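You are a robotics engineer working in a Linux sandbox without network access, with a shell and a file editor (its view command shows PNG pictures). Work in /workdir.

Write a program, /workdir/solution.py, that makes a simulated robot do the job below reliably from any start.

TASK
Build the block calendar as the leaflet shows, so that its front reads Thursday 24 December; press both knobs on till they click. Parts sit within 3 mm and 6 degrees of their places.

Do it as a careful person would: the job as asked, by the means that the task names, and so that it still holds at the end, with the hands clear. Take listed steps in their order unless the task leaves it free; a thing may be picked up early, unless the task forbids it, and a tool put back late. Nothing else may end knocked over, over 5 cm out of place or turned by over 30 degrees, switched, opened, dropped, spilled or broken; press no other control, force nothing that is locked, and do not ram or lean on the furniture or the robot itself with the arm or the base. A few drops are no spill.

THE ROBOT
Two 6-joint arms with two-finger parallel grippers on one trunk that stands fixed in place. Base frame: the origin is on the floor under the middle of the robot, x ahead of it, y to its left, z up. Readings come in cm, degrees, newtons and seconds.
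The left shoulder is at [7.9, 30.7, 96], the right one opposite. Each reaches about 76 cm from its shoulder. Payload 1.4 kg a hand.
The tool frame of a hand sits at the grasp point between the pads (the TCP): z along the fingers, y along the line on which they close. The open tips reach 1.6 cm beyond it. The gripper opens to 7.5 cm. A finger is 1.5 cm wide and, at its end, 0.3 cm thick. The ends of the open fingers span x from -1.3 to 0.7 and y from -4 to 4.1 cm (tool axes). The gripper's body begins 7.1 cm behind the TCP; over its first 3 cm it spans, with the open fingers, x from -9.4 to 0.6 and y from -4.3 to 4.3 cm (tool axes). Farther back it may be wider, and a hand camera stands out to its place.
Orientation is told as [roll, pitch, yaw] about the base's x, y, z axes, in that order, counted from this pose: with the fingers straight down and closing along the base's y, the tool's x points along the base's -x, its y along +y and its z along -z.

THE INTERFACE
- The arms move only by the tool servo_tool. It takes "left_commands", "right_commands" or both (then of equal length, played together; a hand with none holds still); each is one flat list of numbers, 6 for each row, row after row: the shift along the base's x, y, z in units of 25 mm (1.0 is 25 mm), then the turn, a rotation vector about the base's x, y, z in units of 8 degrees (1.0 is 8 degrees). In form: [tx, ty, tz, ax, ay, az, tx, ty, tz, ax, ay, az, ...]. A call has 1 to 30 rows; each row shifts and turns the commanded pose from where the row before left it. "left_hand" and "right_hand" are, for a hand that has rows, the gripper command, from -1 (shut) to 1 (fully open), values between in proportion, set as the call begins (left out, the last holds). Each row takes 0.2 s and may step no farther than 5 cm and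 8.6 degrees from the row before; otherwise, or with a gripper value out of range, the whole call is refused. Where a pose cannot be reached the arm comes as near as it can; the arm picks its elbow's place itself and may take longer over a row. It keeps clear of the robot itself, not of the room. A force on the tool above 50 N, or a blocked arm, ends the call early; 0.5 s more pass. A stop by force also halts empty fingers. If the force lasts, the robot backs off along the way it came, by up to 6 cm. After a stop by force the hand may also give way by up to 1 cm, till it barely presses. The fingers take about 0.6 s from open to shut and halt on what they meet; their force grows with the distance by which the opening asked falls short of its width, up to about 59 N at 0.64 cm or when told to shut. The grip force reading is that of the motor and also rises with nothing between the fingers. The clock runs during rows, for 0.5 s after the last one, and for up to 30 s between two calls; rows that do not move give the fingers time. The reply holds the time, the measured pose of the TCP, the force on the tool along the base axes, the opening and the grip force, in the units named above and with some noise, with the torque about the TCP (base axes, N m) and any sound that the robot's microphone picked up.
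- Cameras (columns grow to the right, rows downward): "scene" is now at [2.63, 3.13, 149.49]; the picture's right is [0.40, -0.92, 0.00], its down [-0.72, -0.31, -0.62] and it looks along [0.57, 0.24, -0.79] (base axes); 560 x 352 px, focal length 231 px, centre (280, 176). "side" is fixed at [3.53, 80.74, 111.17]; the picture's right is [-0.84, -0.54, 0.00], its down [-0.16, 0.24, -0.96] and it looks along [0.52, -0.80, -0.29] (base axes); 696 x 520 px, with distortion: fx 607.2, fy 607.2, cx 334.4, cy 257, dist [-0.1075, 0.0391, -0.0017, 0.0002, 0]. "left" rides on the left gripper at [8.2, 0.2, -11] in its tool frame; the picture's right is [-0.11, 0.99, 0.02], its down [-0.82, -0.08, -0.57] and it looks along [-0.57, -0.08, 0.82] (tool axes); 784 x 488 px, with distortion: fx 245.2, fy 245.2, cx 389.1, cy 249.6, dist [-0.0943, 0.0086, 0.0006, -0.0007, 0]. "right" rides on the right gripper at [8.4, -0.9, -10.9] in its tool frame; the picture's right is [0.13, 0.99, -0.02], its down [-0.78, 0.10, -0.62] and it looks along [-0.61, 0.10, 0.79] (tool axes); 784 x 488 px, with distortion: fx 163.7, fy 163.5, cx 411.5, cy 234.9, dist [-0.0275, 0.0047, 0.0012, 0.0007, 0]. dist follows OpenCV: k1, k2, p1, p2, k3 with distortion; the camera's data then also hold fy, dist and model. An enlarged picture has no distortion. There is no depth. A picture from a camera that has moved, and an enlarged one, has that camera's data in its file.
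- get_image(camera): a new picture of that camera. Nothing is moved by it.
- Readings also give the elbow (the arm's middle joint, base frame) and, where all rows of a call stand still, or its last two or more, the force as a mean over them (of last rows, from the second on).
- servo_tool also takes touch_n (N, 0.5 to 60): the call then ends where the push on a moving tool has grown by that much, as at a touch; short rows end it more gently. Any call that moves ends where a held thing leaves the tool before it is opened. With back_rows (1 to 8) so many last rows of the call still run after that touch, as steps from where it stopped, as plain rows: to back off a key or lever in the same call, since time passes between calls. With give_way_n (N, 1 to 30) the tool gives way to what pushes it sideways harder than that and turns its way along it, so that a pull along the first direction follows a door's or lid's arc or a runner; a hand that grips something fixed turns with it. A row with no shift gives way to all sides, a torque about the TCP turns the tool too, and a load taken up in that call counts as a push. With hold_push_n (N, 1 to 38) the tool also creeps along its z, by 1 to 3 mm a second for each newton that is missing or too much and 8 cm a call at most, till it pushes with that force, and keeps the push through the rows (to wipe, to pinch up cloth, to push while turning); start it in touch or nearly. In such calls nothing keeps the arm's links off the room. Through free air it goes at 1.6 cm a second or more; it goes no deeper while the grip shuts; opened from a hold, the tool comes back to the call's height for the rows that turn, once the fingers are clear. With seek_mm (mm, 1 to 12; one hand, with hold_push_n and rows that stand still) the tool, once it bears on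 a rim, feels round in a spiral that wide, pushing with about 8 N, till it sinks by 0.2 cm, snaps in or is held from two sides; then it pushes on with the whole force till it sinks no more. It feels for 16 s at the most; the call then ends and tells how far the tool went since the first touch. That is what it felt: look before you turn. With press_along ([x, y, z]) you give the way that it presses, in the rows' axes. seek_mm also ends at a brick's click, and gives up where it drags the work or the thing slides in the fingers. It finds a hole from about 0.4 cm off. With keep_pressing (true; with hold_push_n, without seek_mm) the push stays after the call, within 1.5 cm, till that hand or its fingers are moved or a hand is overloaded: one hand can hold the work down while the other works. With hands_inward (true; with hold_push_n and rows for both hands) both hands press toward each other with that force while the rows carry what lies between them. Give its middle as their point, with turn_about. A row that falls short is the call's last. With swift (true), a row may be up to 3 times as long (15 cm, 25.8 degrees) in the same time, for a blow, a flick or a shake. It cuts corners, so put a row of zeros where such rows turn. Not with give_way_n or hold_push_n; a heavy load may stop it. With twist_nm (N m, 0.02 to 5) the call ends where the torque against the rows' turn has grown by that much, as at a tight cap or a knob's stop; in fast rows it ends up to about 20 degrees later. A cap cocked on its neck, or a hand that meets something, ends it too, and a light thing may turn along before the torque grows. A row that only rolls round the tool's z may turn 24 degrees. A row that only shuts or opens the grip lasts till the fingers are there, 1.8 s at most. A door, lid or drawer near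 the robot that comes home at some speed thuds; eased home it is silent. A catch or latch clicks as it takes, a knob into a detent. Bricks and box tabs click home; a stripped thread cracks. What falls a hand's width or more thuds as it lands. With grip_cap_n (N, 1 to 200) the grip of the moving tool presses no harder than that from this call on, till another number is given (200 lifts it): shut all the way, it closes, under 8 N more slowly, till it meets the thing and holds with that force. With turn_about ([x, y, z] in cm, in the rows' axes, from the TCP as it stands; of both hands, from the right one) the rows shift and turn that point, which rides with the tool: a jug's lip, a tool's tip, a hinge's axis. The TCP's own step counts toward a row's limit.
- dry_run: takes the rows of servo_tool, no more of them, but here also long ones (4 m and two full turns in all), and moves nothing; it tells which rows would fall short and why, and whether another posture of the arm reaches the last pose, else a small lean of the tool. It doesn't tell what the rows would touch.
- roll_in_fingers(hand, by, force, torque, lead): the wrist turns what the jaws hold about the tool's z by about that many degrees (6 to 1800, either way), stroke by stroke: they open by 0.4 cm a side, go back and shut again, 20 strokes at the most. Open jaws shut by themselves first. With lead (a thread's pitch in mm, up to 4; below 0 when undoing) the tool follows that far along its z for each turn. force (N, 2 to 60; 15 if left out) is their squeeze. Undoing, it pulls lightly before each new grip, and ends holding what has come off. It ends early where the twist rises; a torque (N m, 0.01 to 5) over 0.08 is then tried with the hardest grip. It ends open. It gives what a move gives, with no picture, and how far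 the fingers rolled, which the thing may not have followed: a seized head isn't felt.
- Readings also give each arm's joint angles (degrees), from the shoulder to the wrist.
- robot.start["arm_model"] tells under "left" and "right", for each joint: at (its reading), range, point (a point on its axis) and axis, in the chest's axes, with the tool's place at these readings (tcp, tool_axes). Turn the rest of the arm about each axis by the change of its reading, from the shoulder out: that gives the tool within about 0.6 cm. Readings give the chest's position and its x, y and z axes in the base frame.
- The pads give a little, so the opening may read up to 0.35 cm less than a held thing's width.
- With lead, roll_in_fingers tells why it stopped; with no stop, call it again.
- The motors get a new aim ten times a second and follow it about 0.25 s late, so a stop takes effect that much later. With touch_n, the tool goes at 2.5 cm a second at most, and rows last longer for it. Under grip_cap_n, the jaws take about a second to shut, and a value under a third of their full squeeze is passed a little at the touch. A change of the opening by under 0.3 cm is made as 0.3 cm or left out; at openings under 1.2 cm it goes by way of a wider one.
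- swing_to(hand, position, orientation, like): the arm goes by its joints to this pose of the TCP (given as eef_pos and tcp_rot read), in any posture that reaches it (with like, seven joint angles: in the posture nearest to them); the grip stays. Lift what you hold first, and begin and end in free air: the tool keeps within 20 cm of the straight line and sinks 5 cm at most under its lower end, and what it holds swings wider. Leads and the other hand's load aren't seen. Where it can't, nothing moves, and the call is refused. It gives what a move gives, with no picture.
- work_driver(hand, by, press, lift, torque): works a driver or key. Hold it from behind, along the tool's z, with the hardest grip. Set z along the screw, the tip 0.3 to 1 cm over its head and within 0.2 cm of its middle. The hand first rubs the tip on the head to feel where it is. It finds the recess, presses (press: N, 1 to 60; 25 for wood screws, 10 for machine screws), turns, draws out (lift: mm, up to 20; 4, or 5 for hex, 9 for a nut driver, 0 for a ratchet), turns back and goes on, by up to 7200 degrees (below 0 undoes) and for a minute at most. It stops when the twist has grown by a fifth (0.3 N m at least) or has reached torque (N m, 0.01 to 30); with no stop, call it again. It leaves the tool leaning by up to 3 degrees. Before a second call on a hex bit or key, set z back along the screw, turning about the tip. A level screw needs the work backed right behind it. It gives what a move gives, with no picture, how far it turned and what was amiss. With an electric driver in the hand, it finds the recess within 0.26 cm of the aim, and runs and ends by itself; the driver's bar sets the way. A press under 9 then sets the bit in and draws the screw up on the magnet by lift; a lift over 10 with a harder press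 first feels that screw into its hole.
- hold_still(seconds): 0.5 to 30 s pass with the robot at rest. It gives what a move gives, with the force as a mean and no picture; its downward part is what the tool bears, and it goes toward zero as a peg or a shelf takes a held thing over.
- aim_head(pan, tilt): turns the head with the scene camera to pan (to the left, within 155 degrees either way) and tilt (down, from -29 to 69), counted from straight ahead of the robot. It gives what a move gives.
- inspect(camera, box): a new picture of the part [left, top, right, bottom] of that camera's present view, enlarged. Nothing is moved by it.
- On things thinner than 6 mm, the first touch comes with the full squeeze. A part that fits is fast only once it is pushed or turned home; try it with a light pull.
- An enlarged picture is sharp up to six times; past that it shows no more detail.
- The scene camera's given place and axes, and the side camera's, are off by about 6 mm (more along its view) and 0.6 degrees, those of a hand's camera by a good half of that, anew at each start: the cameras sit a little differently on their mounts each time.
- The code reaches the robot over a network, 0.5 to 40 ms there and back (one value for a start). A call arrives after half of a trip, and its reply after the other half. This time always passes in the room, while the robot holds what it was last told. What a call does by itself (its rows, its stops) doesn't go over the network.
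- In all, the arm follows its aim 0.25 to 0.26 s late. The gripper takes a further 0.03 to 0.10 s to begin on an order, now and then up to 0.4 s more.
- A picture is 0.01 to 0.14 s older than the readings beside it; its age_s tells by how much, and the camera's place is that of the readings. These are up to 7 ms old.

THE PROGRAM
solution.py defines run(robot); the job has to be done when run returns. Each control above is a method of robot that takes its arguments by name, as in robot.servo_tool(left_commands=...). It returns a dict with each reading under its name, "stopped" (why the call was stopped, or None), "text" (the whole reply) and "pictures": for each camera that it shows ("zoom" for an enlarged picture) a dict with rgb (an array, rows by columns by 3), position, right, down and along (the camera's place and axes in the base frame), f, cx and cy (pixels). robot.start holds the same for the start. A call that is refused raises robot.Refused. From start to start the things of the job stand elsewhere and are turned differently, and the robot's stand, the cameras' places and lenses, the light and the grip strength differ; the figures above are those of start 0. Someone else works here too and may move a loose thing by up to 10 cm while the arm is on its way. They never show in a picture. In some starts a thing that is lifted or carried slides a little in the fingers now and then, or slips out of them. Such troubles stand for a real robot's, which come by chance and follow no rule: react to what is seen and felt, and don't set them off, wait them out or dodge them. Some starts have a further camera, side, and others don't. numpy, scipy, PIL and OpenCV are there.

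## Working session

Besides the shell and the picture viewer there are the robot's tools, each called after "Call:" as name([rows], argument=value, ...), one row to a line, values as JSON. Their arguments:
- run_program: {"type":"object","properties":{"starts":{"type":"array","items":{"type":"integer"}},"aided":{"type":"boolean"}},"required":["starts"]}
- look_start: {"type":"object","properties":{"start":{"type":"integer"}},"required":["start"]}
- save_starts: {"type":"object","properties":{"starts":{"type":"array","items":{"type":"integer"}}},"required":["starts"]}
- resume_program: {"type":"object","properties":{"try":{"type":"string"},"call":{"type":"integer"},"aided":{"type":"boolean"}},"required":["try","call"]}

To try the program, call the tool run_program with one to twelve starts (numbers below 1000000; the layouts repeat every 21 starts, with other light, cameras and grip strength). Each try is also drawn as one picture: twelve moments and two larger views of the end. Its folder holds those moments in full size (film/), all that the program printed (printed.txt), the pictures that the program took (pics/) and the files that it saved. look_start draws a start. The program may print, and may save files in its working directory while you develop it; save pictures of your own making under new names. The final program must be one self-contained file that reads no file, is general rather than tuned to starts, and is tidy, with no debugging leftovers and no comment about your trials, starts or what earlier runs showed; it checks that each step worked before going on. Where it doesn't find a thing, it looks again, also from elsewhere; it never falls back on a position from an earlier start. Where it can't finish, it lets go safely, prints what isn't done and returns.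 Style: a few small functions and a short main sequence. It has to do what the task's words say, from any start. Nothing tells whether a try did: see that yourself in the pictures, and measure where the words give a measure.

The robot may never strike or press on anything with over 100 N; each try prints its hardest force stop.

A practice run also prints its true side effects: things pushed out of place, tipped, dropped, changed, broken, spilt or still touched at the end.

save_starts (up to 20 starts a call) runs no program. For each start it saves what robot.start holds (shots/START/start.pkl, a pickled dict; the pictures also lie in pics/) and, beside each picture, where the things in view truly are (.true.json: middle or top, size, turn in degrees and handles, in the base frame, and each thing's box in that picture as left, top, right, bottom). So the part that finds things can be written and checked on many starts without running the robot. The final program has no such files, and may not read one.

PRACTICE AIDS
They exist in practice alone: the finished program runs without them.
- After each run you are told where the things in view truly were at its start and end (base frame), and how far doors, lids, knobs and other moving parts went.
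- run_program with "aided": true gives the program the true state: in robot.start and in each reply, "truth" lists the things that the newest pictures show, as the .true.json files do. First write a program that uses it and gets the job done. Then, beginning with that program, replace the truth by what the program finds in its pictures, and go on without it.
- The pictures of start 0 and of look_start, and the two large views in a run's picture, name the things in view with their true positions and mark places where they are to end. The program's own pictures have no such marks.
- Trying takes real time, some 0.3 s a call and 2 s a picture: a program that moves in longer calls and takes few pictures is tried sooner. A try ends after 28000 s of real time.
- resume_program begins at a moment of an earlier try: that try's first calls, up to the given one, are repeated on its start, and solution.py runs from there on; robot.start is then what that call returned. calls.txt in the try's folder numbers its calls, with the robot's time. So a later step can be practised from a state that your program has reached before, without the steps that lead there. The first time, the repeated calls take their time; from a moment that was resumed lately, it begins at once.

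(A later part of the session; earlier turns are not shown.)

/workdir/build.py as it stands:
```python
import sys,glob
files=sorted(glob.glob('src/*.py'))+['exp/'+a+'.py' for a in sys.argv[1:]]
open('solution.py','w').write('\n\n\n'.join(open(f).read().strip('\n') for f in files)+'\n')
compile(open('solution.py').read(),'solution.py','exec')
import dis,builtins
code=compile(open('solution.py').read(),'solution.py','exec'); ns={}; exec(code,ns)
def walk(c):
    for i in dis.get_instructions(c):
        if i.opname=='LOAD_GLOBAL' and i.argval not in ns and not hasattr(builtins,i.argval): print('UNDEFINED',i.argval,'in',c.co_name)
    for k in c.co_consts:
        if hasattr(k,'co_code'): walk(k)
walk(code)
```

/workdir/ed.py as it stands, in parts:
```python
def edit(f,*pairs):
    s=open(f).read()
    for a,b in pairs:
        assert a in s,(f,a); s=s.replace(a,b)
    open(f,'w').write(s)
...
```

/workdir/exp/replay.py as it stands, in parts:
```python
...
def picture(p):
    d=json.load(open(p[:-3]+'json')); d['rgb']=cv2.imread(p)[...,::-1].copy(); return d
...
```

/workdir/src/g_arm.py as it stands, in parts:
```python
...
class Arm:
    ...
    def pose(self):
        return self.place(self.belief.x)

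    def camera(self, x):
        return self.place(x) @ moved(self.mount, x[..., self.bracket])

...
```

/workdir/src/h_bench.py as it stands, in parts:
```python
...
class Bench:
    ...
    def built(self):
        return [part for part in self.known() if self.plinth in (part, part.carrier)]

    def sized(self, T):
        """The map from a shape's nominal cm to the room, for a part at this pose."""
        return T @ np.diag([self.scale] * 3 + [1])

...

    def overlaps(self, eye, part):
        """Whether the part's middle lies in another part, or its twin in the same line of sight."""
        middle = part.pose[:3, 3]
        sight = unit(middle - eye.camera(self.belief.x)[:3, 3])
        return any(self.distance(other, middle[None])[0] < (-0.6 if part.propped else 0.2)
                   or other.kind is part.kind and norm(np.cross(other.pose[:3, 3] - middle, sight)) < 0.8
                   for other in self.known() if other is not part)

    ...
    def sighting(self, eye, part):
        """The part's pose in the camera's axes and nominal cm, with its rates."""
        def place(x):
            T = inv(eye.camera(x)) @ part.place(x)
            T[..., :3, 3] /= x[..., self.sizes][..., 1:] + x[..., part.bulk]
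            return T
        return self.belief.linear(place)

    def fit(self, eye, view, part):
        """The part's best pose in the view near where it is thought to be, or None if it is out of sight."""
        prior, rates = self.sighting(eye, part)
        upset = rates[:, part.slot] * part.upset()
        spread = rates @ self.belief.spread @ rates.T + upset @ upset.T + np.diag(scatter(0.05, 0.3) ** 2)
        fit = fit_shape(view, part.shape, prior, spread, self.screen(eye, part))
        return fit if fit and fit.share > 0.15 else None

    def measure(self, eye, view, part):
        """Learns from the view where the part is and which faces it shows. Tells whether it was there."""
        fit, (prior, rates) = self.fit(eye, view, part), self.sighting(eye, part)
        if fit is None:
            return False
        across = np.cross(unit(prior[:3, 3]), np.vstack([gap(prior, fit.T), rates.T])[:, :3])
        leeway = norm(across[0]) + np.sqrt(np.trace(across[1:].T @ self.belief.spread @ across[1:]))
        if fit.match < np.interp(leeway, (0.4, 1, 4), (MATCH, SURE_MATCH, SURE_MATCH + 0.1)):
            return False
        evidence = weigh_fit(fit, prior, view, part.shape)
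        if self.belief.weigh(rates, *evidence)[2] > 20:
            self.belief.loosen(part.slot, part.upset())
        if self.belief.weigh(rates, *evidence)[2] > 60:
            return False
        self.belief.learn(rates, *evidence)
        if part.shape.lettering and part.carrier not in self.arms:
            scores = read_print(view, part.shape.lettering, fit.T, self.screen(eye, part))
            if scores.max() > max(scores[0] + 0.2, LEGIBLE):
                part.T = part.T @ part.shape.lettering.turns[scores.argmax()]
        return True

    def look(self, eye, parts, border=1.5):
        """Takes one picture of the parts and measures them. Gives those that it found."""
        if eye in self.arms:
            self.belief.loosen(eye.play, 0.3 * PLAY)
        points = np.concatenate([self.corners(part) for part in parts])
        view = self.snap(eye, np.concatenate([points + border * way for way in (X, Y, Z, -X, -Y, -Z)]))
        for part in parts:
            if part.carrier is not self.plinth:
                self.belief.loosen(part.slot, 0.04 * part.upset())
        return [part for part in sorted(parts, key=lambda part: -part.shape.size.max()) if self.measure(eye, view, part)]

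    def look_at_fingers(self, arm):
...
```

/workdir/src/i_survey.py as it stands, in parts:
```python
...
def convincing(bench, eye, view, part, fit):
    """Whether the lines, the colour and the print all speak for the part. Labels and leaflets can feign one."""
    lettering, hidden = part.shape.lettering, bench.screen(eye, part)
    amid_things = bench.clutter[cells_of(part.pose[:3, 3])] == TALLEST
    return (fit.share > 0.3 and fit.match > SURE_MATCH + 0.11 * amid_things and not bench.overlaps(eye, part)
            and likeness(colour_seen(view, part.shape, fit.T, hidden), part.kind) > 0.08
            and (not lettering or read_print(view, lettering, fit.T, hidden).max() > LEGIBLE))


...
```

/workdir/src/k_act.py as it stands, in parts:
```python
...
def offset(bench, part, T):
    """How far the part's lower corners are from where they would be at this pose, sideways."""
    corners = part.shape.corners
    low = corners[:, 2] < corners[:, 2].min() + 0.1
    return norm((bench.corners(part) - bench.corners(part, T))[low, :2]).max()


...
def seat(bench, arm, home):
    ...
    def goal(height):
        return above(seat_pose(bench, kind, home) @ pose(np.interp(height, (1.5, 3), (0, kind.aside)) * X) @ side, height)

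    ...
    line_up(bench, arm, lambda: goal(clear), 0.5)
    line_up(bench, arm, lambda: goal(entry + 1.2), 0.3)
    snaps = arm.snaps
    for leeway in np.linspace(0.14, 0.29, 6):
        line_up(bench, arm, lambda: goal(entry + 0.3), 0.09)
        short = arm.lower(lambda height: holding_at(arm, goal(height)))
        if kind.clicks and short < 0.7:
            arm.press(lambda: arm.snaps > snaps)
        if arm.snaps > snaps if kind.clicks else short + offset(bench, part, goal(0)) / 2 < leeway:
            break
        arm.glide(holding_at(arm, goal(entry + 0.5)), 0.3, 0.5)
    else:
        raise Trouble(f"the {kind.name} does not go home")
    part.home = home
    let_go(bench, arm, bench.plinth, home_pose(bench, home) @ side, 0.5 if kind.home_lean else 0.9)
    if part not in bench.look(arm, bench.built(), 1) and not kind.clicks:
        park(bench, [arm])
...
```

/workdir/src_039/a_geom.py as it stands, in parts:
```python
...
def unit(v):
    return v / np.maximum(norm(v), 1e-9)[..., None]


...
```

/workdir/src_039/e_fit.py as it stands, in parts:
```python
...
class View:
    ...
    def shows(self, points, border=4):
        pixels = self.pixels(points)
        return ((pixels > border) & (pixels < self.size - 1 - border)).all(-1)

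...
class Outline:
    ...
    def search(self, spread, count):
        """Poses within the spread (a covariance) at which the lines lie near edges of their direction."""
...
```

View /workdir/tmp/a.png

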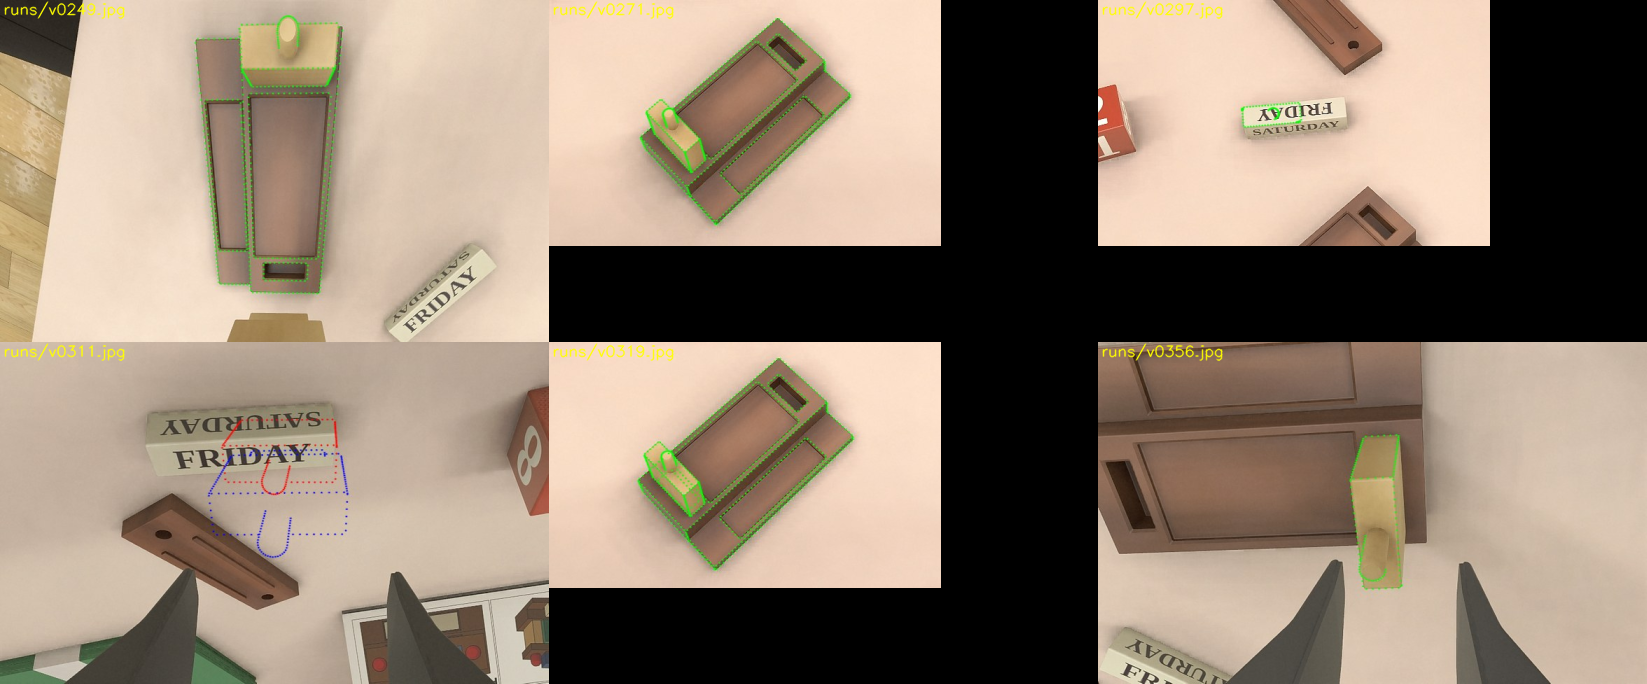

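```bash
cd /workdir && grep -n "SHIFT rail" -A75 runs/042_start35/log.txt | cut -c1-150 | grep -v "knob\|month\|holder"; grep -n "SHIFT knob" -A60 runs/042_start31/log.txt | cut -c1-150
```

```text
516:SHIFT rail
517-      v691 r rail        True m0.83 sh0.93 chi0 [ 0.  0. -0.] [ 0. -0. -0.]
518-      v691 r weekday bar False m0.73 sh0.24 chi86 [ 0.93 -0.22  0.44] [ 0.7  5.8 -5.8]
519-    offset 3.21 [ 2.41 -1.17 -0.18]
520-      v693 r rail        True m0.82 sh0.93 chi0 [-0.  0. -0.] [ 0.  -0.  -0.1]
521-      v693 r weekday bar False m0.15 sh0.18 chi0 [0.07 0.01 0.04] [-0.2  0.1 -0.1]
522-    offset 0.19 [-0.12 -0.05 -0.16]
523-      v694 r rail        True m0.83 sh0.93 chi0 [ 0.  0. -0.] [ 0.  -0.  -0.1]
524-      v694 r weekday bar False m0.00 sh0.12 chi0 [ 0. -0.  0.] [-0. -0.  0.]
525-    offset 0.19 [-0.12 -0.05 -1.51]
526-      v696 r rail        True m0.84 sh0.93 chi0 [ 0. -0. -0.] [-0. -0. -0.]
527-      v696 r weekday bar False m0.34 sh0.17 chi40 [ 1.35 -0.16  0.34] [-0.2  2.2 -1.6]
528-    offset 0.09 [ 0.05  0.03 -0.11]
529-      v697 r rail        True m0.84 sh0.93 chi0 [ 0. -0. -0.] [ 0.  -0.  -0.1]
530-      v697 r weekday bar False m0.53 sh0.17 chi37 [ 1.41 -0.15  0.34] [-0.5  1.1 -0.9]
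531-    offset 0.09 [ 0.05  0.03 -1.01]
532-      v703 r rail        True m0.83 sh0.93 chi0 [-0.    0.   -0.01] [ 0.  -0.1 -0.1]
533-      v703 r weekday bar False m0.10 sh0.20 chi0 [-0.01  0.02  0.  ] [-0.   0.2 -0.1]
534-    offset 0.05 [-0.02  0.03  0.07]
535-   lower -0.37 in 12 calls [-0.06  0.08]
536-    offset 0.11 [ 0.06 -0.08  0.3 ]
537-   in hand [0.29 0.   1.33] low 6.49
538-      v719 r plinth      False m0.34 sh0.11 chi55 [ 0.89 -0.31 -0.55] [ 0.3 10.6 -4.4]
539-      v719 r rail        False m0.53 sh0.76 chi19 [-0.09 -0.47 -0.08] [ 8.1 -3.3 -0.5]
540-      v719 r weekday bar False m0.22 sh0.24 chi4 [ 0.54 -0.22 -0.02] [ 0.9  2.2 -0.1]
541-      v719 r post        False m0.78 sh0.10 chi11 [ 0.11 -0.3  -0.33] [-3.3 -0.4 -0.9]
542-      v719 r post        False m0.36 sh0.29 chi3 [-0.44 -0.05 -0.03] [-0.3  0.1  0.9]
543-      v722 s rail        False m0.43 sh0.97 chi26 [ 0.04  1.34 -0.26] [-0.2 -3.4 -1.4]
544-> survey ['rail'] call 722 t=608
545-      v723 s plinth      False m0.53 sh0.40 chi99 [-0.44 -0.45  0.27] [-0.  -3.2 -5.2]
546-      v723 s weekday bar False m0.51 sh0.72 chi2 [-0.    0.09 -0.03] [-0.4  1.4  1.3]
547-      v723 s post        True m0.69 sh0.89 chi8 [ 0.03 -0.26  0.06] [ 1.1 -2.1 -1.4]
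548-      v723 s post        False m0.32 sh0.75 chi1 [-0.04 -0.13  0.02] [-0.5  0.6  0.2]
549-      v723 s red cube    True m0.61 sh0.75 chi4 [-0.12 -0.07 -0.02] [-2.2  2.9 -6.3]
550-      v723 s green cube  True m0.62 sh0.65 chi2 [0.02 0.14 0.  ] [ 1.5 -3.8 -1. ]
555-    recognise s rail 6 NOT FOUND
556-      v742 s rail        True m0.90 sh0.93 chi9 [-1.24 -1.21 -2.87] [11.7 13.2 -2.6]
557-    recognise s rail 3 propped [27.91  6.1  86.65] up [ 0.96 -0.07 -0.29]
558-> plan_part ['rail'] -> None
559-> drag ['rail'] call 752 t=630
560-Setback: neither hand gets at the rail
561-> free_hands [] call 752 t=632
562-> survey ['rail'] call 754 t=634
563-      v755 s plinth      False m0.58 sh0.35 chi3 [-0.7  -0.96  0.57] [ 0. -3. -5.]
564-      v755 s weekday bar False m0.41 sh0.22 chi9 [-1.84 -1.23  0.72] [-0.6  2.9  3.7]
565-      v755 s post        False m0.70 sh0.76 chi2 [-0.65  0.85 -0.49] [ 3.2 -1.6 -3. ]
566-      v755 s post        False m0.65 sh0.54 chi13 [-2.63  1.46 -0.86] [ 0.7 -3.3 -6.5]
567-      v755 s red cube    False m0.63 sh0.64 chi2 [ 0.42  0.25 -0.14] [ 0.5 -7.3 -7.4]
568-      v755 s green cube  False m0.60 sh0.58 chi6 [-0.86  1.12 -0.68] [  1.7 -10.9 -10.2]
569-      v756 s rail        True m0.88 sh1.00 chi0 [ 0.09 -0.16 -0.89] [ 0.  -0.1  0.1]
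574-    recognise s plinth 6 NOT FOUND
575-Setback: the plinth is nowhere to be seen
576-> free_hands [] call 776 t=645
577-> survey ['rail'] call 778 t=646
578-      v779 s rail        True m0.89 sh1.00 chi0 [-0.02  0.02 -0.24] [-0.3 -0.2 -0. ]
583-    recognise s plinth 6 NOT FOUND
584-Setback: the plinth is nowhere to be seen
585-> free_hands [] call 799 t=657
586-> survey ['rail'] call 801 t=658
587-      v802 s rail        True m0.87 sh1.00 chi0 [ 0.02 -0.04 -0.23] [-0. -0.  0.]
788:SHIFT knob
789-      v1057 l plinth      False m0.46 sh0.39 chi102 [ 0.92 -0.3  -0.19] [ 0.1  0.5 -0.3]
790-      v1057 l rail        False m0.26 sh0.92 chi16 [ 0.26 -0.12  0.06] [-1.2 -4.1 -5. ]
791-      v1057 l weekday bar False m0.01 sh0.31 chi0 [-0.  0. -0.] [-0.1 -0.   0. ]
792-      v1057 l post        False m0.26 sh0.16 chi14 [-0.35 -0.04 -0.14] [ 0.9 -1.4 -2.9]
793-      v1057 l post        False m0.30 sh0.22 chi1 [-0.11  0.01 -0.01] [-0.1 -0.6 -0.6]
794-      v1057 l red cube    True m0.96 sh0.29 chi2 [-0.12  0.04 -0.  ] [-0.4 -2.8 -5.1]
795-      v1057 l green cube  True m0.96 sh0.29 chi1 [-0.   -0.08 -0.02] [-0.7 -2.1 -4.6]
796-      v1057 l knob        True m0.99 sh0.55 chi0 [-0.   -0.   -0.05] [ 1.1 -0.3 -0.2]
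797-      v1057 l knob        False m0.44 sh1.00 chi50 [0.61 0.01 0.29] [-1.2  0.5  0.6]
798-    offset 3.8 [-1.55 -3.45 -0.26]
799-      v1059 l plinth      True m0.55 sh0.18 chi1 [-0.04  0.   -0.  ] [ 0.1  0.8 -0.8]
800-      v1059 l rail        False m0.38 sh0.83 chi7 [ 0.14 -0.07  0.01] [-0.7 -1.6 -1.6]
801-      v1059 l weekday bar False m0.07 sh0.49 chi0 [ 0.   -0.01 -0.01] [-0.1  0.  -0. ]
802-      v1059 l post        False m0.02 sh0.16 chi0 [ 0.01 -0.    0.  ] [-0.  -0.1 -0.1]
803-      v1059 l knob        True m0.99 sh0.55 chi0 [ 0.   -0.01  0.  ] [ 0.  -0.1 -0.1]
804-      v1059 l knob        True m0.71 sh0.53 chi0 [0.04 0.03 0.03] [-0.4  0.3  0.5]
805-    offset 0.17 [-0.15  0.05 -0.12]
806-      v1060 l plinth      False m0.57 sh0.24 chi16 [ 0.36 -0.15 -0.12] [ 0.1  0.7 -0.6]
807-      v1060 l rail        False m0.39 sh0.83 chi5 [ 0.11 -0.16 -0.03] [-1.4 -1.4 -1.4]
808-      v1060 l weekday bar False m0.08 sh0.40 chi0 [ 0.03 -0.04 -0.01] [-0.1 -0.4  0.2]
809-      v1060 l post        False m0.03 sh0.16 chi0 [-0.01 -0.01 -0.  ] [-0.1  0.1  0.1]
810-      v1060 l knob        True m0.99 sh0.55 chi0 [-0. -0. -0.] [ 0.1 -0.1 -0.1]
811-      v1060 l knob        True m0.74 sh0.55 chi0 [0.01 0.01 0.01] [-0.3  0.2  0.3]
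812-    offset 0.16 [-0.15  0.05 -2.5 ]
813-      v1062 l plinth      False m0.53 sh0.24 chi14 [ 0.52 -0.09 -0.03] [ 0.1  0.8 -0.6]
814-      v1062 l rail        False m0.45 sh0.81 chi31 [ 0.54 -0.2   0.02] [-1.5 -2.5  0. ]
815-      v1062 l weekday bar False m0.05 sh0.36 chi0 [0.   0.02 0.01] [-0.  0. -0.]
816-      v1062 l post        False m0.15 sh0.10 chi0 [0.04 0.01 0.  ] [ 0.1 -0.4 -0.4]
817-      v1062 l knob        True m0.99 sh0.55 chi0 [ 0.   -0.    0.01] [ 0.2 -0.1 -0.1]
818-      v1062 l knob        True m0.69 sh0.60 chi1 [ 0.05 -0.1  -0.09] [-0.6  0.2  0.2]
819-    offset 0.04 [ 0.04  0.   -0.01]
820-      v1063 l plinth      False m0.55 sh0.24 chi17 [ 0.44 -0.09 -0.05] [ 0.1  0.8 -0.7]
821-      v1063 l rail        False m0.47 sh0.81 chi52 [ 0.52 -0.08 -0.02] [-0.5 -2.8  0.2]
822-      v1063 l weekday bar False m0.04 sh0.37 chi0 [0.01 0.02 0.01] [-0.1 -0.   0. ]
823-      v1063 l post        False m0.38 sh0.14 chi0 [0.03 0.05 0.  ] [ 0.5 -0.3 -0.3]
824-      v1063 l knob        True m0.99 sh0.55 chi0 [-0.   -0.    0.01] [ 0.1 -0.1 -0.1]
825-      v1063 l knob        True m0.67 sh0.60 chi0 [ 0.02 -0.   -0.02] [-0.3  0.4  0.4]
826-    offset 0.05 [ 0.04  0.02 -0.91]
827-      v1065 l plinth      False m0.55 sh0.23 chi15 [ 0.48 -0.06 -0.02] [ 0.1  0.8 -0.7]
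828-      v1065 l rail        False m0.45 sh0.76 chi0 [ 0.04 -0.05  0.03] [-1.1 -0.6 -0.7]
829-      v1065 l weekday bar False m0.05 sh0.36 chi0 [-0.01  0.02  0.01] [-0. -0.  0.]
830-      v1065 l knob        True m0.99 sh0.55 chi0 [ 0.   -0.    0.02] [ 0.  -0.  -0.1]
831-      v1065 l knob        True m0.68 sh0.55 chi0 [ 0.04 -0.02 -0.01] [-0.3 -0.1  0.2]
832-    offset 0.09 [-0.04  0.08  0.  ]
833-   lower -0.98 in 7 calls [-0.04  0.08]
834-      v1093 l plinth      False m0.10 sh0.21 chi9 [-0.31  0.   -0.04] [ 0.4  2.9 -3. ]
835-      v1093 l rail        False m0.39 sh0.84 chi61 [ 0.93 -0.19 -0.06] [-0.4  3.4 -3.5]
836-      v1093 l weekday bar False m0.04 sh0.37 chi0 [-0.02 -0.01 -0.01] [-0.  -0.1  0.1]
837-      v1093 l knob        True m0.99 sh0.53 chi0 [0.   0.01 0.04] [-0.6  0.1  0. ]
838-      v1093 l knob        False m0.55 sh0.97 chi13 [0.13 0.47 0.53] [-0.3 -0.3 -0.4]
839-Setback: the knob and its place are not both in sight
840-> free_hands [] call 1093 t=963
841-> put_down ['left'] call 1096 t=967
842-      v1099 l knob        True m0.99 sh0.55 chi0 [-0.    0.02 -0.08] [ 0.7 -0.1 -0. ]
843-   lower -0.13 in 5 calls [ 0.   -0.05]
844-   in hand [-0.23 -0.01  1.13] low -0.05
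845-      v1109 l knob        True m0.86 sh1.00 chi0 [ 0.   -0.03 -0.  ] [-0.9  1.3  1.4]
846-    recognise l knob 1 [36.97 20.61 74.74] up [0.02 0.02 1.  ]
847-> survey ['knob'] call 1110 t=980
848-      v1112 s plinth      False m0.64 sh0.49 chi27 [-3.77 -1.79  1.08] [ 0.  -3.3 -5.3]
```

```bash
cd /workdir && cat > exp/majstat.py <<'E'
import glob,re,sys,collections
n=0
for f in sorted(sum([glob.glob(f'runs/{p}_start*/log.txt') for p in sys.argv[1:]],[])):
    pics=collections.defaultdict(list); ctx=None
    for l in open(f):
        if l.startswith('>'): ctx=l.split()[1]
        if l.startswith('> pick'): held=re.search(r"'(.*?)'",l).group(1)
        m=re.match(r"      v(\d+) (\w) (.*?) +(True|False) m(\S+) sh(\S+)",l)
        if m and ctx in('seat','survey') and float(m.group(6))>.15 and not(ctx=='seat' and m.group(3)==held): pics[m.group(1),ctx].append((m.group(3),m.group(4)=='True',m.group(5),m.group(6)))
    for k,v in pics.items():
        n+=1
        if (k[1]=='seat' or len(v)>1) and sum(not a[1] for a in v)>=sum(a[1] for a in v): print(f[5:-8],k,v)
print(n)
E
python3 exp/majstat.py 038 039 | cut -c1-220 | tail -20
```

```text
3567
```

```bash
cd /workdir && python3 - <<'E'
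from ed import *
edit('src/h_bench.py',
('''        """Learns from the view where the part is and which faces it shows. Tells whether it was there."""
        fit, (prior, rates) = self.fit(eye, view, part), self.sighting(eye, part)
        if fit is None:
            return False
''','''        """Learns where the part is and which faces it shows. Tells whether it was there; None if it is out of sight."""
        fit, (prior, rates) = self.fit(eye, view, part), self.sighting(eye, part)
        if fit is None:
            return None
'''),
('''        """Takes one picture of the parts and measures them. Gives those that it found."""
''','''        """Measures the parts in one picture. Gives those that it found, or none if most of the calendar is amiss."""
'''),
('''        return [part for part in sorted(parts, key=lambda part: -part.shape.size.max()) if self.measure(eye, view, part)]
''','''        before = self.belief.x.copy(), self.belief.spread.copy()
        seen = {part: self.measure(eye, view, part) for part in sorted(parts, key=lambda part: -part.shape.size.max())}
        calendar = [seen.get(part) for part in self.built()]
        if calendar.count(False) > calendar.count(True) > 0 or calendar.count(False) > calendar.count(None):
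            self.belief.x, self.belief.spread = before
            return []
        return [part for part in seen if seen[part]]
'''),
('''    def overlaps(self, eye, part):
        """Whether the part's middle lies in another part, or its twin in the same line of sight."""
        middle = part.pose[:3, 3]
        sight = unit(middle - eye.camera(self.belief.x)[:3, 3])
''','''    def overlaps(self, eye, part, fit):
        """Whether the fitted part's middle lies in another part, or its twin in the same line of sight."""
        middle = (self.sized(eye.camera(self.belief.x)) @ fit.T)[:3, 3]
        sight = unit(middle - eye.camera(self.belief.x)[:3, 3])
'''))
edit('src/h_bench.py',("calendar.count(False) > calendar.count(True) > 0 or calendar.count(False) > calendar.count(None):","calendar.count(False) > calendar.count(True):"))
edit('src/i_survey.py',("bench.overlaps(eye, part)","bench.overlaps(eye, part, fit)"))
edit('src/k_act.py',("if arm.snaps > snaps if kind.clicks else short + offset(bench, part, goal(0)) / 2 < leeway:","if arm.snaps > snaps if kind.clicks else -0.4 < short < leeway - offset(bench, part, goal(0)) / 2:"))
E
python3 build.py dev; rm -f tmp/*.png; d=runs/042_start35;  python3 mont.py tmp/a.png 3 0.9 $d/v0755.jpg $d/v0769.jpg $d/v0770.jpg $d/v0771.jpg runs/042_start39/film/*11*.png; ls runs/042_start39/film; grep -n "DROP month" -A40 runs/042_start39/log.txt | cut -c1-140
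```

```text
00_0s.png
01_47s.png
02_96s.png
03_162s.png
04_252s.png
05_398s.png
06_655s.png
07_820s.png
08_1024s.png
09_1262s.png
10_1557s.png
11_1918s.png
952:Setback: DROP month bar
953-> free_hands [] call 1370 t=1148
954-> survey ['month bar'] call 1373 t=1150
955-      v1376 s plinth      True m0.94 sh0.60 chi0 [-0.   -0.02  0.01] [0. 0. 0.]
956-      v1376 s rail        True m0.89 sh0.91 chi1 [0.07 0.02 0.02] [ 1.7  0.4 -0.8]
957-      v1376 s weekday bar True m0.95 sh0.70 chi0 [-0.03 -0.03 -0.  ] [ 0.7 -0.1 -0.1]
958-      v1376 s post        True m0.89 sh0.30 chi0 [-0.02 -0.    0.  ] [ 0.7 -0.2 -0.1]
959-      v1376 s post        True m0.93 sh0.33 chi0 [-0.01 -0.02  0.01] [0.2 1.  0.4]
960-      v1376 s red cube    True m0.88 sh0.47 chi0 [-0.03  0.07 -0.05] [-3.1 -0.4  0.7]
961-      v1376 s green cube  True m0.93 sh0.48 chi1 [-0.04  0.08 -0.02] [-0.9  0.4  0.3]
962-      v1376 s knob        True m0.82 sh0.48 chi0 [-0.05  0.02  0.  ] [-0.  -0.1 -0. ]
963-      v1376 s knob        True m0.93 sh0.48 chi0 [ 0.   -0.06  0.01] [ 0.  0. -0.]
964-      v1377 s post holder True m0.95 sh1.00 chi0 [0.   0.   0.01] [ 0.  -0.2 -0.1]
965-    recognise s month bar 6 NOT FOUND
966-    recognise s month bar 2 propped NOT FOUND
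967-> peer [] call 1395 t=1167
968-    recognise r month bar 1 NOT FOUND
969-> peer [] call 1399 t=1175
970-    recognise l month bar 4 NOT FOUND
971-> peer [] call 1407 t=1190
972-    recognise r month bar 3 NOT FOUND
973-> peer [] call 1414 t=1203
974-      v1418 l post holder True m0.91 sh1.00 chi2 [-0.12 -0.09 -0.21] [0.2 0.1 0.3]
975-    recognise l month bar 3 NOT FOUND
976-> peer [] call 1422 t=1216
977-    recognise r month bar 1 NOT FOUND
978-Setback: the month bar is nowhere to be seen
979-> free_hands [] call 1427 t=1227
980-> survey ['month bar'] call 1429 t=1229
981-      v1431 s plinth      True m0.94 sh0.60 chi0 [-0.01 -0.02  0.01] [0. 0. 0.]
982-      v1431 s rail        True m0.89 sh0.91 chi1 [0.06 0.03 0.02] [ 1.7  0.3 -0.8]
983-      v1431 s weekday bar True m0.95 sh0.70 chi0 [-0.03 -0.03 -0.  ] [ 0.7 -0.1 -0.1]
984-      v1431 s post        True m0.89 sh0.30 chi0 [-0.02 -0.    0.  ] [ 0.7 -0.3 -0.1]
985-      v1431 s post        True m0.94 sh0.33 chi0 [-0.01 -0.02  0.01] [0.2 1.  0.5]
986-      v1431 s red cube    True m0.88 sh0.47 chi1 [-0.03  0.11 -0.05] [-1.5  0.3  0.3]
987-      v1431 s green cube  True m0.93 sh0.48 chi0 [-0.04  0.07 -0.02] [-0.8  0.4  0.3]
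988-      v1431 s knob        True m0.85 sh0.50 chi0 [ 0.03 -0.08 -0.01] [-0.1  0.  -0.1]
989-      v1431 s knob        True m0.94 sh0.48 chi0 [-0.   -0.06  0.01] [ 0.   0.1 -0. ]
990-      v1432 s post holder True m0.94 sh1.00 chi0 [-0.01 -0.01  0.02] [ 0.  -0.1  0.2]
991-    recognise s month bar 6 NOT FOUND
992-    recognise s month bar 2 propped NOT FOUND
```

View /workdir/tmp/a.png

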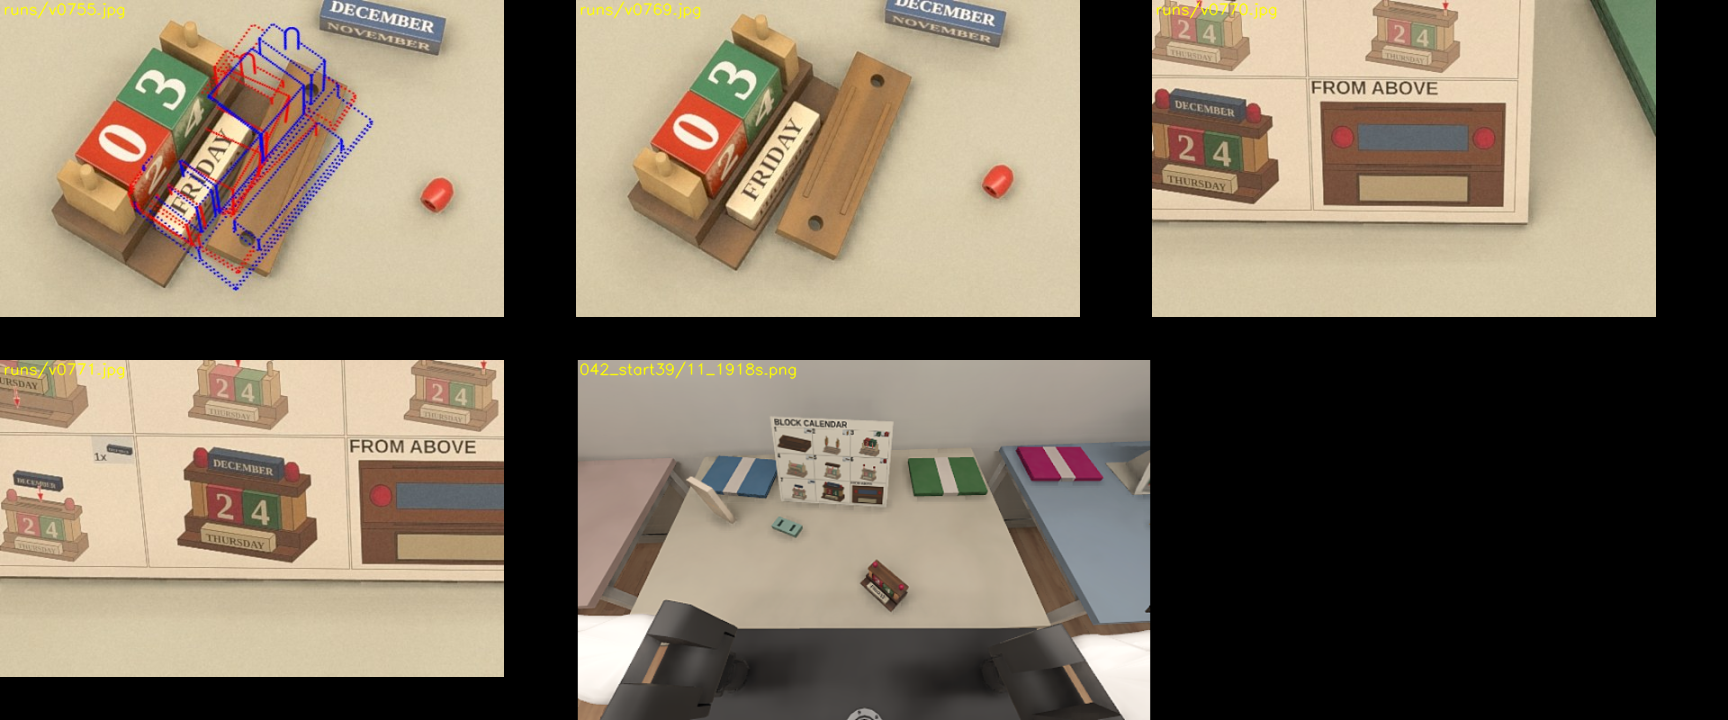

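```bash
cd /workdir && python3 build.py dev
```

```text
(no output)
```

Call:
run_program(starts=[48,49,50,51,53,54,55,56,57,58,59,60])

```text
start 48: the program ran to its end; ended at 1062 s after 1044 calls; force stops 0; side effects: none; picture: runs/043_start48/film.png
truly, at the start (base frame, cm): calendar plinth middle [40.9, 22.5, 74.7], turned -70.0 degrees; red number cube middle [48.4, -22.5, 75.4], turned -114.0 degrees; green number cube middle [45.4, 6.6, 75.4], turned 39.0 degrees; weekday bar middle [49.0, -32.1, 74.4], turned -109.0 degrees; month bar middle [67.1, 12.9, 74.4], turned -85.0 degrees; side post middle [63.7, 23.2, 77.2], turned 161.0 degrees; side post middle [61.3, -12.1, 77.2], turned -41.0 degrees; top rail middle [37.0, -16.3, 74.2], turned 45.0 degrees; red knob middle [51.9, -12.2, 74.3], turned -116.0 degrees; red knob middle [38.3, -2.4, 74.3], turned 87.0 degrees; post holder middle [59.9, 6.5, 74.4], turned -84.0 degrees; paperback middle [63.8, -50.2, 82.4], turned -68.0 degrees
truly, at the end (base frame, cm): calendar plinth middle [32.9, 7.5, 74.7], turned -46.0 degrees; red number cube middle [32.4, 9.8, 77.6], turned -46.0 degrees; green number cube middle [35.2, 6.9, 77.6], turned -46.0 degrees; weekday bar middle [31.1, 5.7, 74.8], turned -46.0 degrees; month bar middle [33.9, 8.6, 82.0], turned -46.0 degrees; side post middle [37.4, 4.8, 78.3], turned 134.0 degrees; side post middle [30.3, 12.0, 78.3], turned -46.0 degrees; top rail middle [33.8, 8.5, 80.6], turned -46.0 degrees; red knob middle [30.3, 12.0, 82.0], turned -28.0 degrees; red knob middle [37.4, 4.8, 82.0], turned -5.0 degrees
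1x the knob does not lie as it did | 1x The calendar reads Thursday 24 December. | 1x real time 1012

start 49: the program ran to its end; ended at 997 s after 990 calls; force stops 0; side effects: none; picture: runs/043_start49/film.png
truly, at the start (base frame, cm): calendar plinth middle [57.7, 18.1, 74.9], turned -106.0 degrees; red number cube middle [49.8, 2.6, 75.6], turned -96.0 degrees; green number cube middle [48.2, 25.4, 75.6], turned -1.0 degrees; weekday bar middle [36.0, 39.9, 74.6], turned -160.0 degrees; month bar middle [38.9, 3.0, 74.6], turned -137.0 degrees; side post middle [46.3, 31.4, 77.3], turned -179.0 degrees; side post middle [42.8, 17.6, 77.3], turned 122.0 degrees; top rail middle [54.5, -10.1, 74.3], turned 161.0 degrees; red knob middle [44.7, -12.1, 74.4], turned 3.0 degrees; red knob middle [58.3, 28.0, 74.4], turned -1.0 degrees; post holder middle [57.9, 44.4, 74.6], turned -96.0 degrees
truly, at the end (base frame, cm): calendar plinth middle [27.8, -0.5, 74.9], turned 90.0 degrees; red number cube middle [26.6, -2.5, 77.7], turned 90.0 degrees; green number cube middle [26.5, 1.6, 77.7], turned 90.0 degrees; weekday bar middle [30.3, -0.4, 75.0], turned 90.0 degrees; month bar middle [26.6, -0.5, 82.1], turned 90.0 degrees; side post middle [26.6, -5.5, 78.4], turned 90.0 degrees; side post middle [26.5, 4.5, 78.4], turned 90.0 degrees; top rail middle [26.5, -0.5, 80.7], turned -90.0 degrees; red knob middle [26.6, -5.5, 82.1], turned 123.0 degrees; red knob middle [26.5, 4.5, 82.1], turned -112.0 degrees
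1x the knob is nowhere to be seen | 1x The calendar reads Thursday 24 December. | 1x real time 970

start 50: the program ran to its end; ended at 925 s after 883 calls; force stops 0; side effects: none; picture: runs/043_start50/film.png
truly, at the start (base frame, cm): calendar plinth middle [42.7, -3.3, 74.3], turned 164.0 degrees; red number cube middle [63.1, -13.7, 75.1], turned -101.0 degrees; green number cube middle [57.0, 33.8, 75.1], turned -19.0 degrees; weekday bar middle [49.2, -13.6, 74.1], turned 50.0 degrees; month bar middle [66.1, 8.4, 74.1], turned 170.0 degrees; side post middle [71.0, 32.2, 76.9], turned 36.0 degrees; side post middle [57.5, 3.3, 76.9], turned 27.0 degrees; top rail middle [57.7, -24.1, 73.8], turned -79.0 degrees; red knob middle [34.0, -10.8, 73.9], turned -88.0 degrees; red knob middle [39.4, 13.7, 73.9], turned -83.0 degrees; spray bottle middle [51.6, -48.3, 86.6], turned 169.0 degrees; paperback middle [50.2, 52.8, 82.0], turned 64.0 degrees; post holder middle [68.1, 21.9, 74.1], turned -92.0 degrees
truly, at the end (base frame, cm): calendar plinth middle [35.3, 4.3, 74.3], turned -31.0 degrees; red number cube middle [34.1, 6.6, 77.3], turned -31.0 degrees; green number cube middle [37.7, 4.3, 77.3], turned -31.0 degrees; weekday bar middle [34.0, 2.0, 74.4], turned -31.0 degrees; month bar middle [36.0, 5.5, 81.8], turned -31.0 degrees; side post middle [40.4, 2.8, 78.0], turned -31.0 degrees; side post middle [31.4, 8.0, 78.0], turned -30.0 degrees; top rail middle [36.0, 5.4, 80.4], turned -30.0 degrees; red knob middle [31.4, 8.0, 81.9], turned -124.0 degrees; red knob middle [40.4, 2.8, 81.9], turned -116.0 degrees
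1x The calendar reads Thursday 24 December. | 1x real time 891

start 51: the program ran to its end; ended at 847 s after 837 calls; force stops 0; side effects: none; picture: runs/043_start51/film.png
truly, at the start (base frame, cm): 
truly, at the end (base frame, cm): calendar plinth middle [31.8, -2.7, 76.1], turned -149.0 degrees; red number cube middle [34.6, -2.8, 79.5], turned -149.0 degrees; green number cube middle [30.7, -5.1, 79.5], turned -149.0 degrees; weekday bar middle [30.3, -0.2, 76.2], turned -149.0 degrees; month bar middle [32.4, -4.1, 84.5], turned -150.0 degrees; side post middle [27.5, -6.9, 80.3], turned 30.0 degrees; side post middle [37.6, -1.0, 80.3], turned 31.0 degrees; top rail middle [32.6, -4.0, 82.9], turned 31.0 degrees; red knob middle [37.6, -1.0, 84.6], turned -76.0 degrees; red knob middle [27.5, -6.9, 84.6], turned -120.0 degrees
1x The calendar reads Thursday 24 December. | 1x real time 851

start 53: the program ran to its end; ended at 828 s after 848 calls; force stops 0; side effects: none; picture: runs/043_start53/film.png
truly, at the start (base frame, cm): 
truly, at the end (base frame, cm): calendar plinth middle [33.1, -7.2, 75.2], turned -134.0 degrees; red number cube middle [35.6, -6.6, 78.1], turned -134.0 degrees; green number cube middle [32.6, -9.6, 78.1], turned -134.0 degrees; weekday bar middle [31.3, -5.3, 75.3], turned -134.0 degrees; month bar middle [34.0, -8.2, 82.6], turned -134.0 degrees; side post middle [37.6, -4.4, 78.8], turned 46.0 degrees; side post middle [30.5, -11.8, 78.8], turned -134.0 degrees; top rail middle [34.1, -8.1, 81.2], turned 46.0 degrees; red knob middle [37.6, -4.4, 82.7], turned 64.0 degrees; red knob middle [30.5, -11.8, 82.7], turned -73.0 degrees
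1x The calendar reads Thursday 24 December. | 1x real time 829

start 54: the program ran to its end; ended at 924 s after 922 calls; force stops 0; side effects: none; picture: runs/043_start54/film.png
truly, at the start (base frame, cm): calendar plinth middle [51.1, -2.6, 75.6], turned 133.0 degrees; red number cube middle [52.8, 8.9, 76.4], turned -84.0 degrees; green number cube middle [42.8, -21.5, 76.4], turned -1.0 degrees; weekday bar middle [49.5, -26.8, 75.3], turned 102.0 degrees; month bar middle [55.0, 24.1, 75.3], turned -97.0 degrees; side post middle [67.1, 24.2, 78.2], turned -92.0 degrees; side post middle [42.9, 15.0, 78.2], turned 129.0 degrees; top rail middle [60.7, -34.4, 75.1], turned 34.0 degrees; red knob middle [46.6, -37.7, 75.2], turned 5.0 degrees; red knob middle [66.3, -3.4, 75.2], turned -29.0 degrees; paperback middle [46.7, 44.6, 83.3], turned 166.0 degrees; spray bottle middle [67.2, 43.8, 87.8], turned 76.0 degrees
truly, at the end (base frame, cm): calendar plinth middle [34.7, -5.7, 75.6], turned -132.0 degrees; red number cube middle [37.1, -5.0, 78.7], turned -132.0 degrees; green number cube middle [34.3, -8.2, 78.7], turned -132.0 degrees; weekday bar middle [32.8, -3.8, 75.7], turned -132.0 degrees; month bar middle [35.7, -6.7, 83.3], turned -132.0 degrees; side post middle [39.3, -2.7, 79.4], turned -132.0 degrees; side post middle [32.2, -10.5, 79.4], turned -133.0 degrees; top rail middle [35.8, -6.6, 81.9], turned 48.0 degrees; red knob middle [39.3, -2.7, 83.4], turned 135.0 degrees; red knob middle [32.2, -10.5, 83.4], turned -129.0 degrees
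1x the month bar does not sit in the hand as it did | 1x The calendar reads Thursday 24 December. | 1x real time 886

start 55: the program ran to its end; ended at 768 s after 809 calls; force stops 0; side effects: none; picture: runs/043_start55/film.png
truly, at the start (base frame, cm): 
truly, at the end (base frame, cm): calendar plinth middle [26.6, -0.5, 74.5], turned 90.0 degrees; red number cube middle [25.2, -2.7, 77.8], turned 90.0 degrees; green number cube middle [25.2, 1.8, 77.8], turned 90.0 degrees; weekday bar middle [29.4, -0.5, 74.6], turned 90.0 degrees; month bar middle [25.2, -0.6, 82.7], turned 90.0 degrees; side post middle [25.2, -6.2, 78.6], turned -90.0 degrees; side post middle [25.1, 5.1, 78.6], turned 90.0 degrees; top rail middle [25.1, -0.5, 81.2], turned -89.0 degrees; red knob middle [25.2, -6.2, 82.8], turned -75.0 degrees; red knob middle [25.1, 5.1, 82.8], turned 130.0 degrees; spray bottle middle [43.4, -52.4, 86.7], turned 6.0 degrees
1x the plinth does not lie as it did | 1x The calendar reads Thursday 24 December. | 1x real time 791

start 56: the program ran to its end; ended at 811 s after 833 calls; force stops 0; side effects: none; picture: runs/043_start56/film.png
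truly, at the start (base frame, cm): calendar plinth middle [49.6, 16.5, 76.1], turned -116.0 degrees; red number cube middle [48.1, 44.3, 76.9], turned -79.0 degrees; green number cube middle [47.4, 3.8, 76.9], turned -5.0 degrees; weekday bar middle [35.9, 19.4, 75.8], turned -130.0 degrees; month bar middle [42.6, -6.4, 75.8], turned -105.0 degrees; side post middle [42.8, 35.0, 78.7], turned 109.0 degrees; side post middle [59.1, 0.1, 78.7], turned -111.0 degrees; top rail middle [57.4, -11.5, 75.5], turned -35.0 degrees; red knob middle [30.7, -9.4, 75.6], turned -50.0 degrees; red knob middle [36.9, -24.4, 75.6], turned -156.0 degrees; post holder middle [54.4, 35.0, 77.4], turned -135.0 degrees
truly, at the end (base frame, cm): calendar plinth middle [31.1, 6.0, 76.1], turned -45.0 degrees; red number cube middle [30.5, 8.4, 79.1], turned -45.0 degrees; green number cube middle [33.6, 5.4, 79.1], turned -45.0 degrees; weekday bar middle [29.2, 4.1, 76.2], turned -45.0 degrees; month bar middle [32.1, 6.9, 83.8], turned -45.0 degrees; side post middle [28.3, 10.7, 79.9], turned 135.0 degrees; side post middle [35.8, 3.2, 79.9], turned 135.0 degrees; top rail middle [32.0, 7.0, 82.3], turned 135.0 degrees; red knob middle [35.8, 3.2, 83.8], turned -135.0 degrees; red knob middle [28.3, 10.7, 83.8], turned 2.0 degrees
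1x The calendar reads Thursday 24 December. | 1x real time 833

start 57: the program ran to its end; ended at 913 s after 917 calls; force stops 0; side effects: none; picture: runs/043_start57/film.png
truly, at the start (base frame, cm): calendar plinth middle [49.7, 11.2, 74.7], turned -159.0 degrees; red number cube middle [35.4, 3.0, 75.5], turned -37.0 degrees; green number cube middle [23.6, 22.7, 75.5], turned 64.0 degrees; weekday bar middle [36.2, -7.3, 74.4], turned -93.0 degrees; month bar middle [31.5, 27.5, 74.4], turned 68.0 degrees; side post middle [41.3, 52.1, 77.4], turned 13.0 degrees; side post middle [38.9, 39.3, 77.4], turned -50.0 degrees; top rail middle [60.4, -3.2, 74.1], turned -41.0 degrees; red knob middle [51.4, -19.2, 74.2], turned -19.0 degrees; red knob middle [40.1, 22.7, 74.2], turned 8.0 degrees; paperback middle [52.5, -38.8, 82.3], turned -134.0 degrees; post holder middle [48.6, 41.5, 74.4], turned -121.0 degrees
truly, at the end (base frame, cm): calendar plinth middle [48.0, 18.2, 74.7], turned -106.0 degrees; red number cube middle [49.9, 19.9, 77.8], turned -106.0 degrees; green number cube middle [48.8, 15.6, 77.8], turned -106.0 degrees; weekday bar middle [45.4, 18.9, 74.8], turned -106.0 degrees; month bar middle [49.4, 17.8, 82.6], turned -106.0 degrees; side post middle [50.8, 23.1, 78.6], turned -106.0 degrees; side post middle [47.9, 12.5, 78.6], turned 74.0 degrees; top rail middle [49.4, 17.9, 81.1], turned -106.0 degrees; red knob middle [50.8, 23.1, 82.6], turned 44.0 degrees; red knob middle [47.9, 12.5, 82.6], turned -44.0 degrees
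1x neither hand gets at the red cube | 1x The calendar reads Thursday 24 December. | 1x real time 937

start 58: the program ran to its end; ended at 1154 s after 1083 calls; force stops 0; side effects: none; picture: runs/043_start58/film.png
truly, at the start (base frame, cm): calendar plinth middle [45.1, -8.0, 75.2], turned -109.0 degrees; red number cube middle [50.0, 4.8, 76.0], turned -107.0 degrees; green number cube middle [49.0, -23.6, 76.0], turned -11.0 degrees; weekday bar middle [48.9, -41.2, 74.9], turned -64.0 degrees; month bar middle [48.6, 15.7, 74.9], turned 47.0 degrees; side post middle [61.7, 21.3, 77.9], turned 62.0 degrees; side post middle [69.1, -13.3, 77.9], turned -128.0 degrees; top rail middle [60.5, -23.4, 74.6], turned -99.0 degrees; red knob middle [67.0, 0.6, 74.7], turned -131.0 degrees; red knob middle [58.7, -34.7, 74.7], turned 25.0 degrees; post holder middle [59.7, 6.0, 74.9], turned -65.0 degrees; paperback middle [53.0, 37.5, 82.8], turned -31.0 degrees
truly, at the end (base frame, cm): calendar plinth middle [34.3, -3.2, 75.2], turned -134.0 degrees; red number cube middle [36.9, -2.6, 78.4], turned -134.0 degrees; green number cube middle [33.9, -5.7, 78.4], turned -134.0 degrees; weekday bar middle [32.2, -1.4, 75.3], turned -134.0 degrees; month bar middle [35.5, -4.1, 83.4], turned -133.0 degrees; side post middle [39.2, -0.1, 79.2], turned 46.0 degrees; side post middle [31.5, -8.2, 79.2], turned -134.0 degrees; top rail middle [35.4, -4.2, 81.7], turned 46.0 degrees; red knob middle [39.2, -0.1, 83.3], turned 133.0 degrees; red knob middle [31.5, -8.2, 83.3], turned 169.0 degrees
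1x stopped in row 6 (left hand): the held thing left the tool; the comman | 1x The calendar reads Thursday 24 December. | 1x real time 1056

start 59: the program ran to its end; ended at 918 s after 919 calls; force stops 0; side effects: none; picture: runs/043_start59/film.png
truly, at the start (base frame, cm): calendar plinth middle [37.8, 7.1, 74.8], turned -146.0 degrees; red number cube middle [27.8, 24.5, 75.6], turned -39.0 degrees; green number cube middle [63.3, -3.1, 75.6], turned -118.0 degrees; weekday bar middle [38.4, -20.7, 74.5], turned -105.0 degrees; month bar middle [51.2, 46.5, 74.5], turned -168.0 degrees; side post middle [41.1, 25.9, 77.5], turned 126.0 degrees; side post middle [48.5, 13.8, 77.5], turned -152.0 degrees; top rail middle [62.2, -21.5, 74.2], turned 133.0 degrees; red knob middle [51.7, 2.9, 74.3], turned 55.0 degrees; red knob middle [60.5, 2.7, 74.3], turned 83.0 degrees; paperback middle [46.7, -41.6, 82.4], turned 99.0 degrees; spray bottle middle [32.3, 54.3, 87.0], turned 164.0 degrees; post holder middle [62.8, 26.5, 74.5], turned -106.0 degrees
truly, at the end (base frame, cm): calendar plinth middle [32.8, 7.5, 74.8], turned -45.0 degrees; red number cube middle [32.2, 10.1, 77.9], turned -45.0 degrees; green number cube middle [35.3, 7.0, 77.9], turned -45.0 degrees; weekday bar middle [30.8, 5.6, 74.9], turned -45.0 degrees; month bar middle [33.7, 8.6, 82.7], turned -44.0 degrees; side post middle [37.7, 4.7, 78.7], turned 135.0 degrees; side post middle [29.9, 12.3, 78.7], turned 135.0 degrees; top rail middle [33.7, 8.5, 81.2], turned -44.0 degrees; red knob middle [37.7, 4.7, 82.8], turned 169.0 degrees; red knob middle [29.9, 12.3, 82.8], turned -164.0 degrees; spray bottle middle [32.3, 54.3, 87.0], turned 164.0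 degrees
1x neither hand gets at the plinth | 1x The calendar reads Thursday 24 December. | 1x real time 945

start 60: the program ran to its end; ended at 847 s after 879 calls; force stops 0; side effects: none; picture: runs/043_start60/film.png
truly, at the start (base frame, cm): calendar plinth middle [47.1, 7.9, 75.0], turned -106.0 degrees; red number cube middle [51.3, 44.0, 75.8], turned -122.0 degrees; green number cube middle [49.5, -8.2, 75.8], turned -157.0 degrees; weekday bar middle [43.2, -18.9, 74.7], turned 109.0 degrees; month bar middle [43.5, 29.2, 74.7], turned 94.0 degrees; side post middle [35.5, 28.1, 77.6], turned -19.0 degrees; side post middle [44.8, 21.9, 77.6], turned -97.0 degrees; top rail middle [58.3, -19.1, 74.4], turned 99.0 degrees; red knob middle [49.8, 23.3, 74.6], turned 148.0 degrees; red knob middle [34.2, 7.8, 74.6], turned -73.0 degrees; post holder middle [55.9, 29.6, 74.7], turned -114.0 degrees; paperback middle [61.9, 55.9, 82.6], turned 148.0 degrees
truly, at the end (base frame, cm): calendar plinth middle [31.6, -6.4, 75.0], turned -135.0 degrees; red number cube middle [34.1, -5.9, 78.0], turned -135.0 degrees; green number cube middle [31.2, -8.8, 78.0], turned -135.0 degrees; weekday bar middle [29.8, -4.5, 75.1], turned -135.0 degrees; month bar middle [32.7, -7.4, 82.5], turned -135.0 degrees; side post middle [28.8, -11.1, 78.7], turned 45.0 degrees; side post middle [36.2, -3.7, 78.7], turned -135.0 degrees; top rail middle [32.6, -7.4, 81.1], turned 45.0 degrees; red knob middle [28.8, -11.1, 82.6], turned 45.0 degrees; red knob middle [36.2, -3.7, 82.6], turned -164.0 degrees
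1x The calendar reads Thursday 24 December. | 1x real time 841
```

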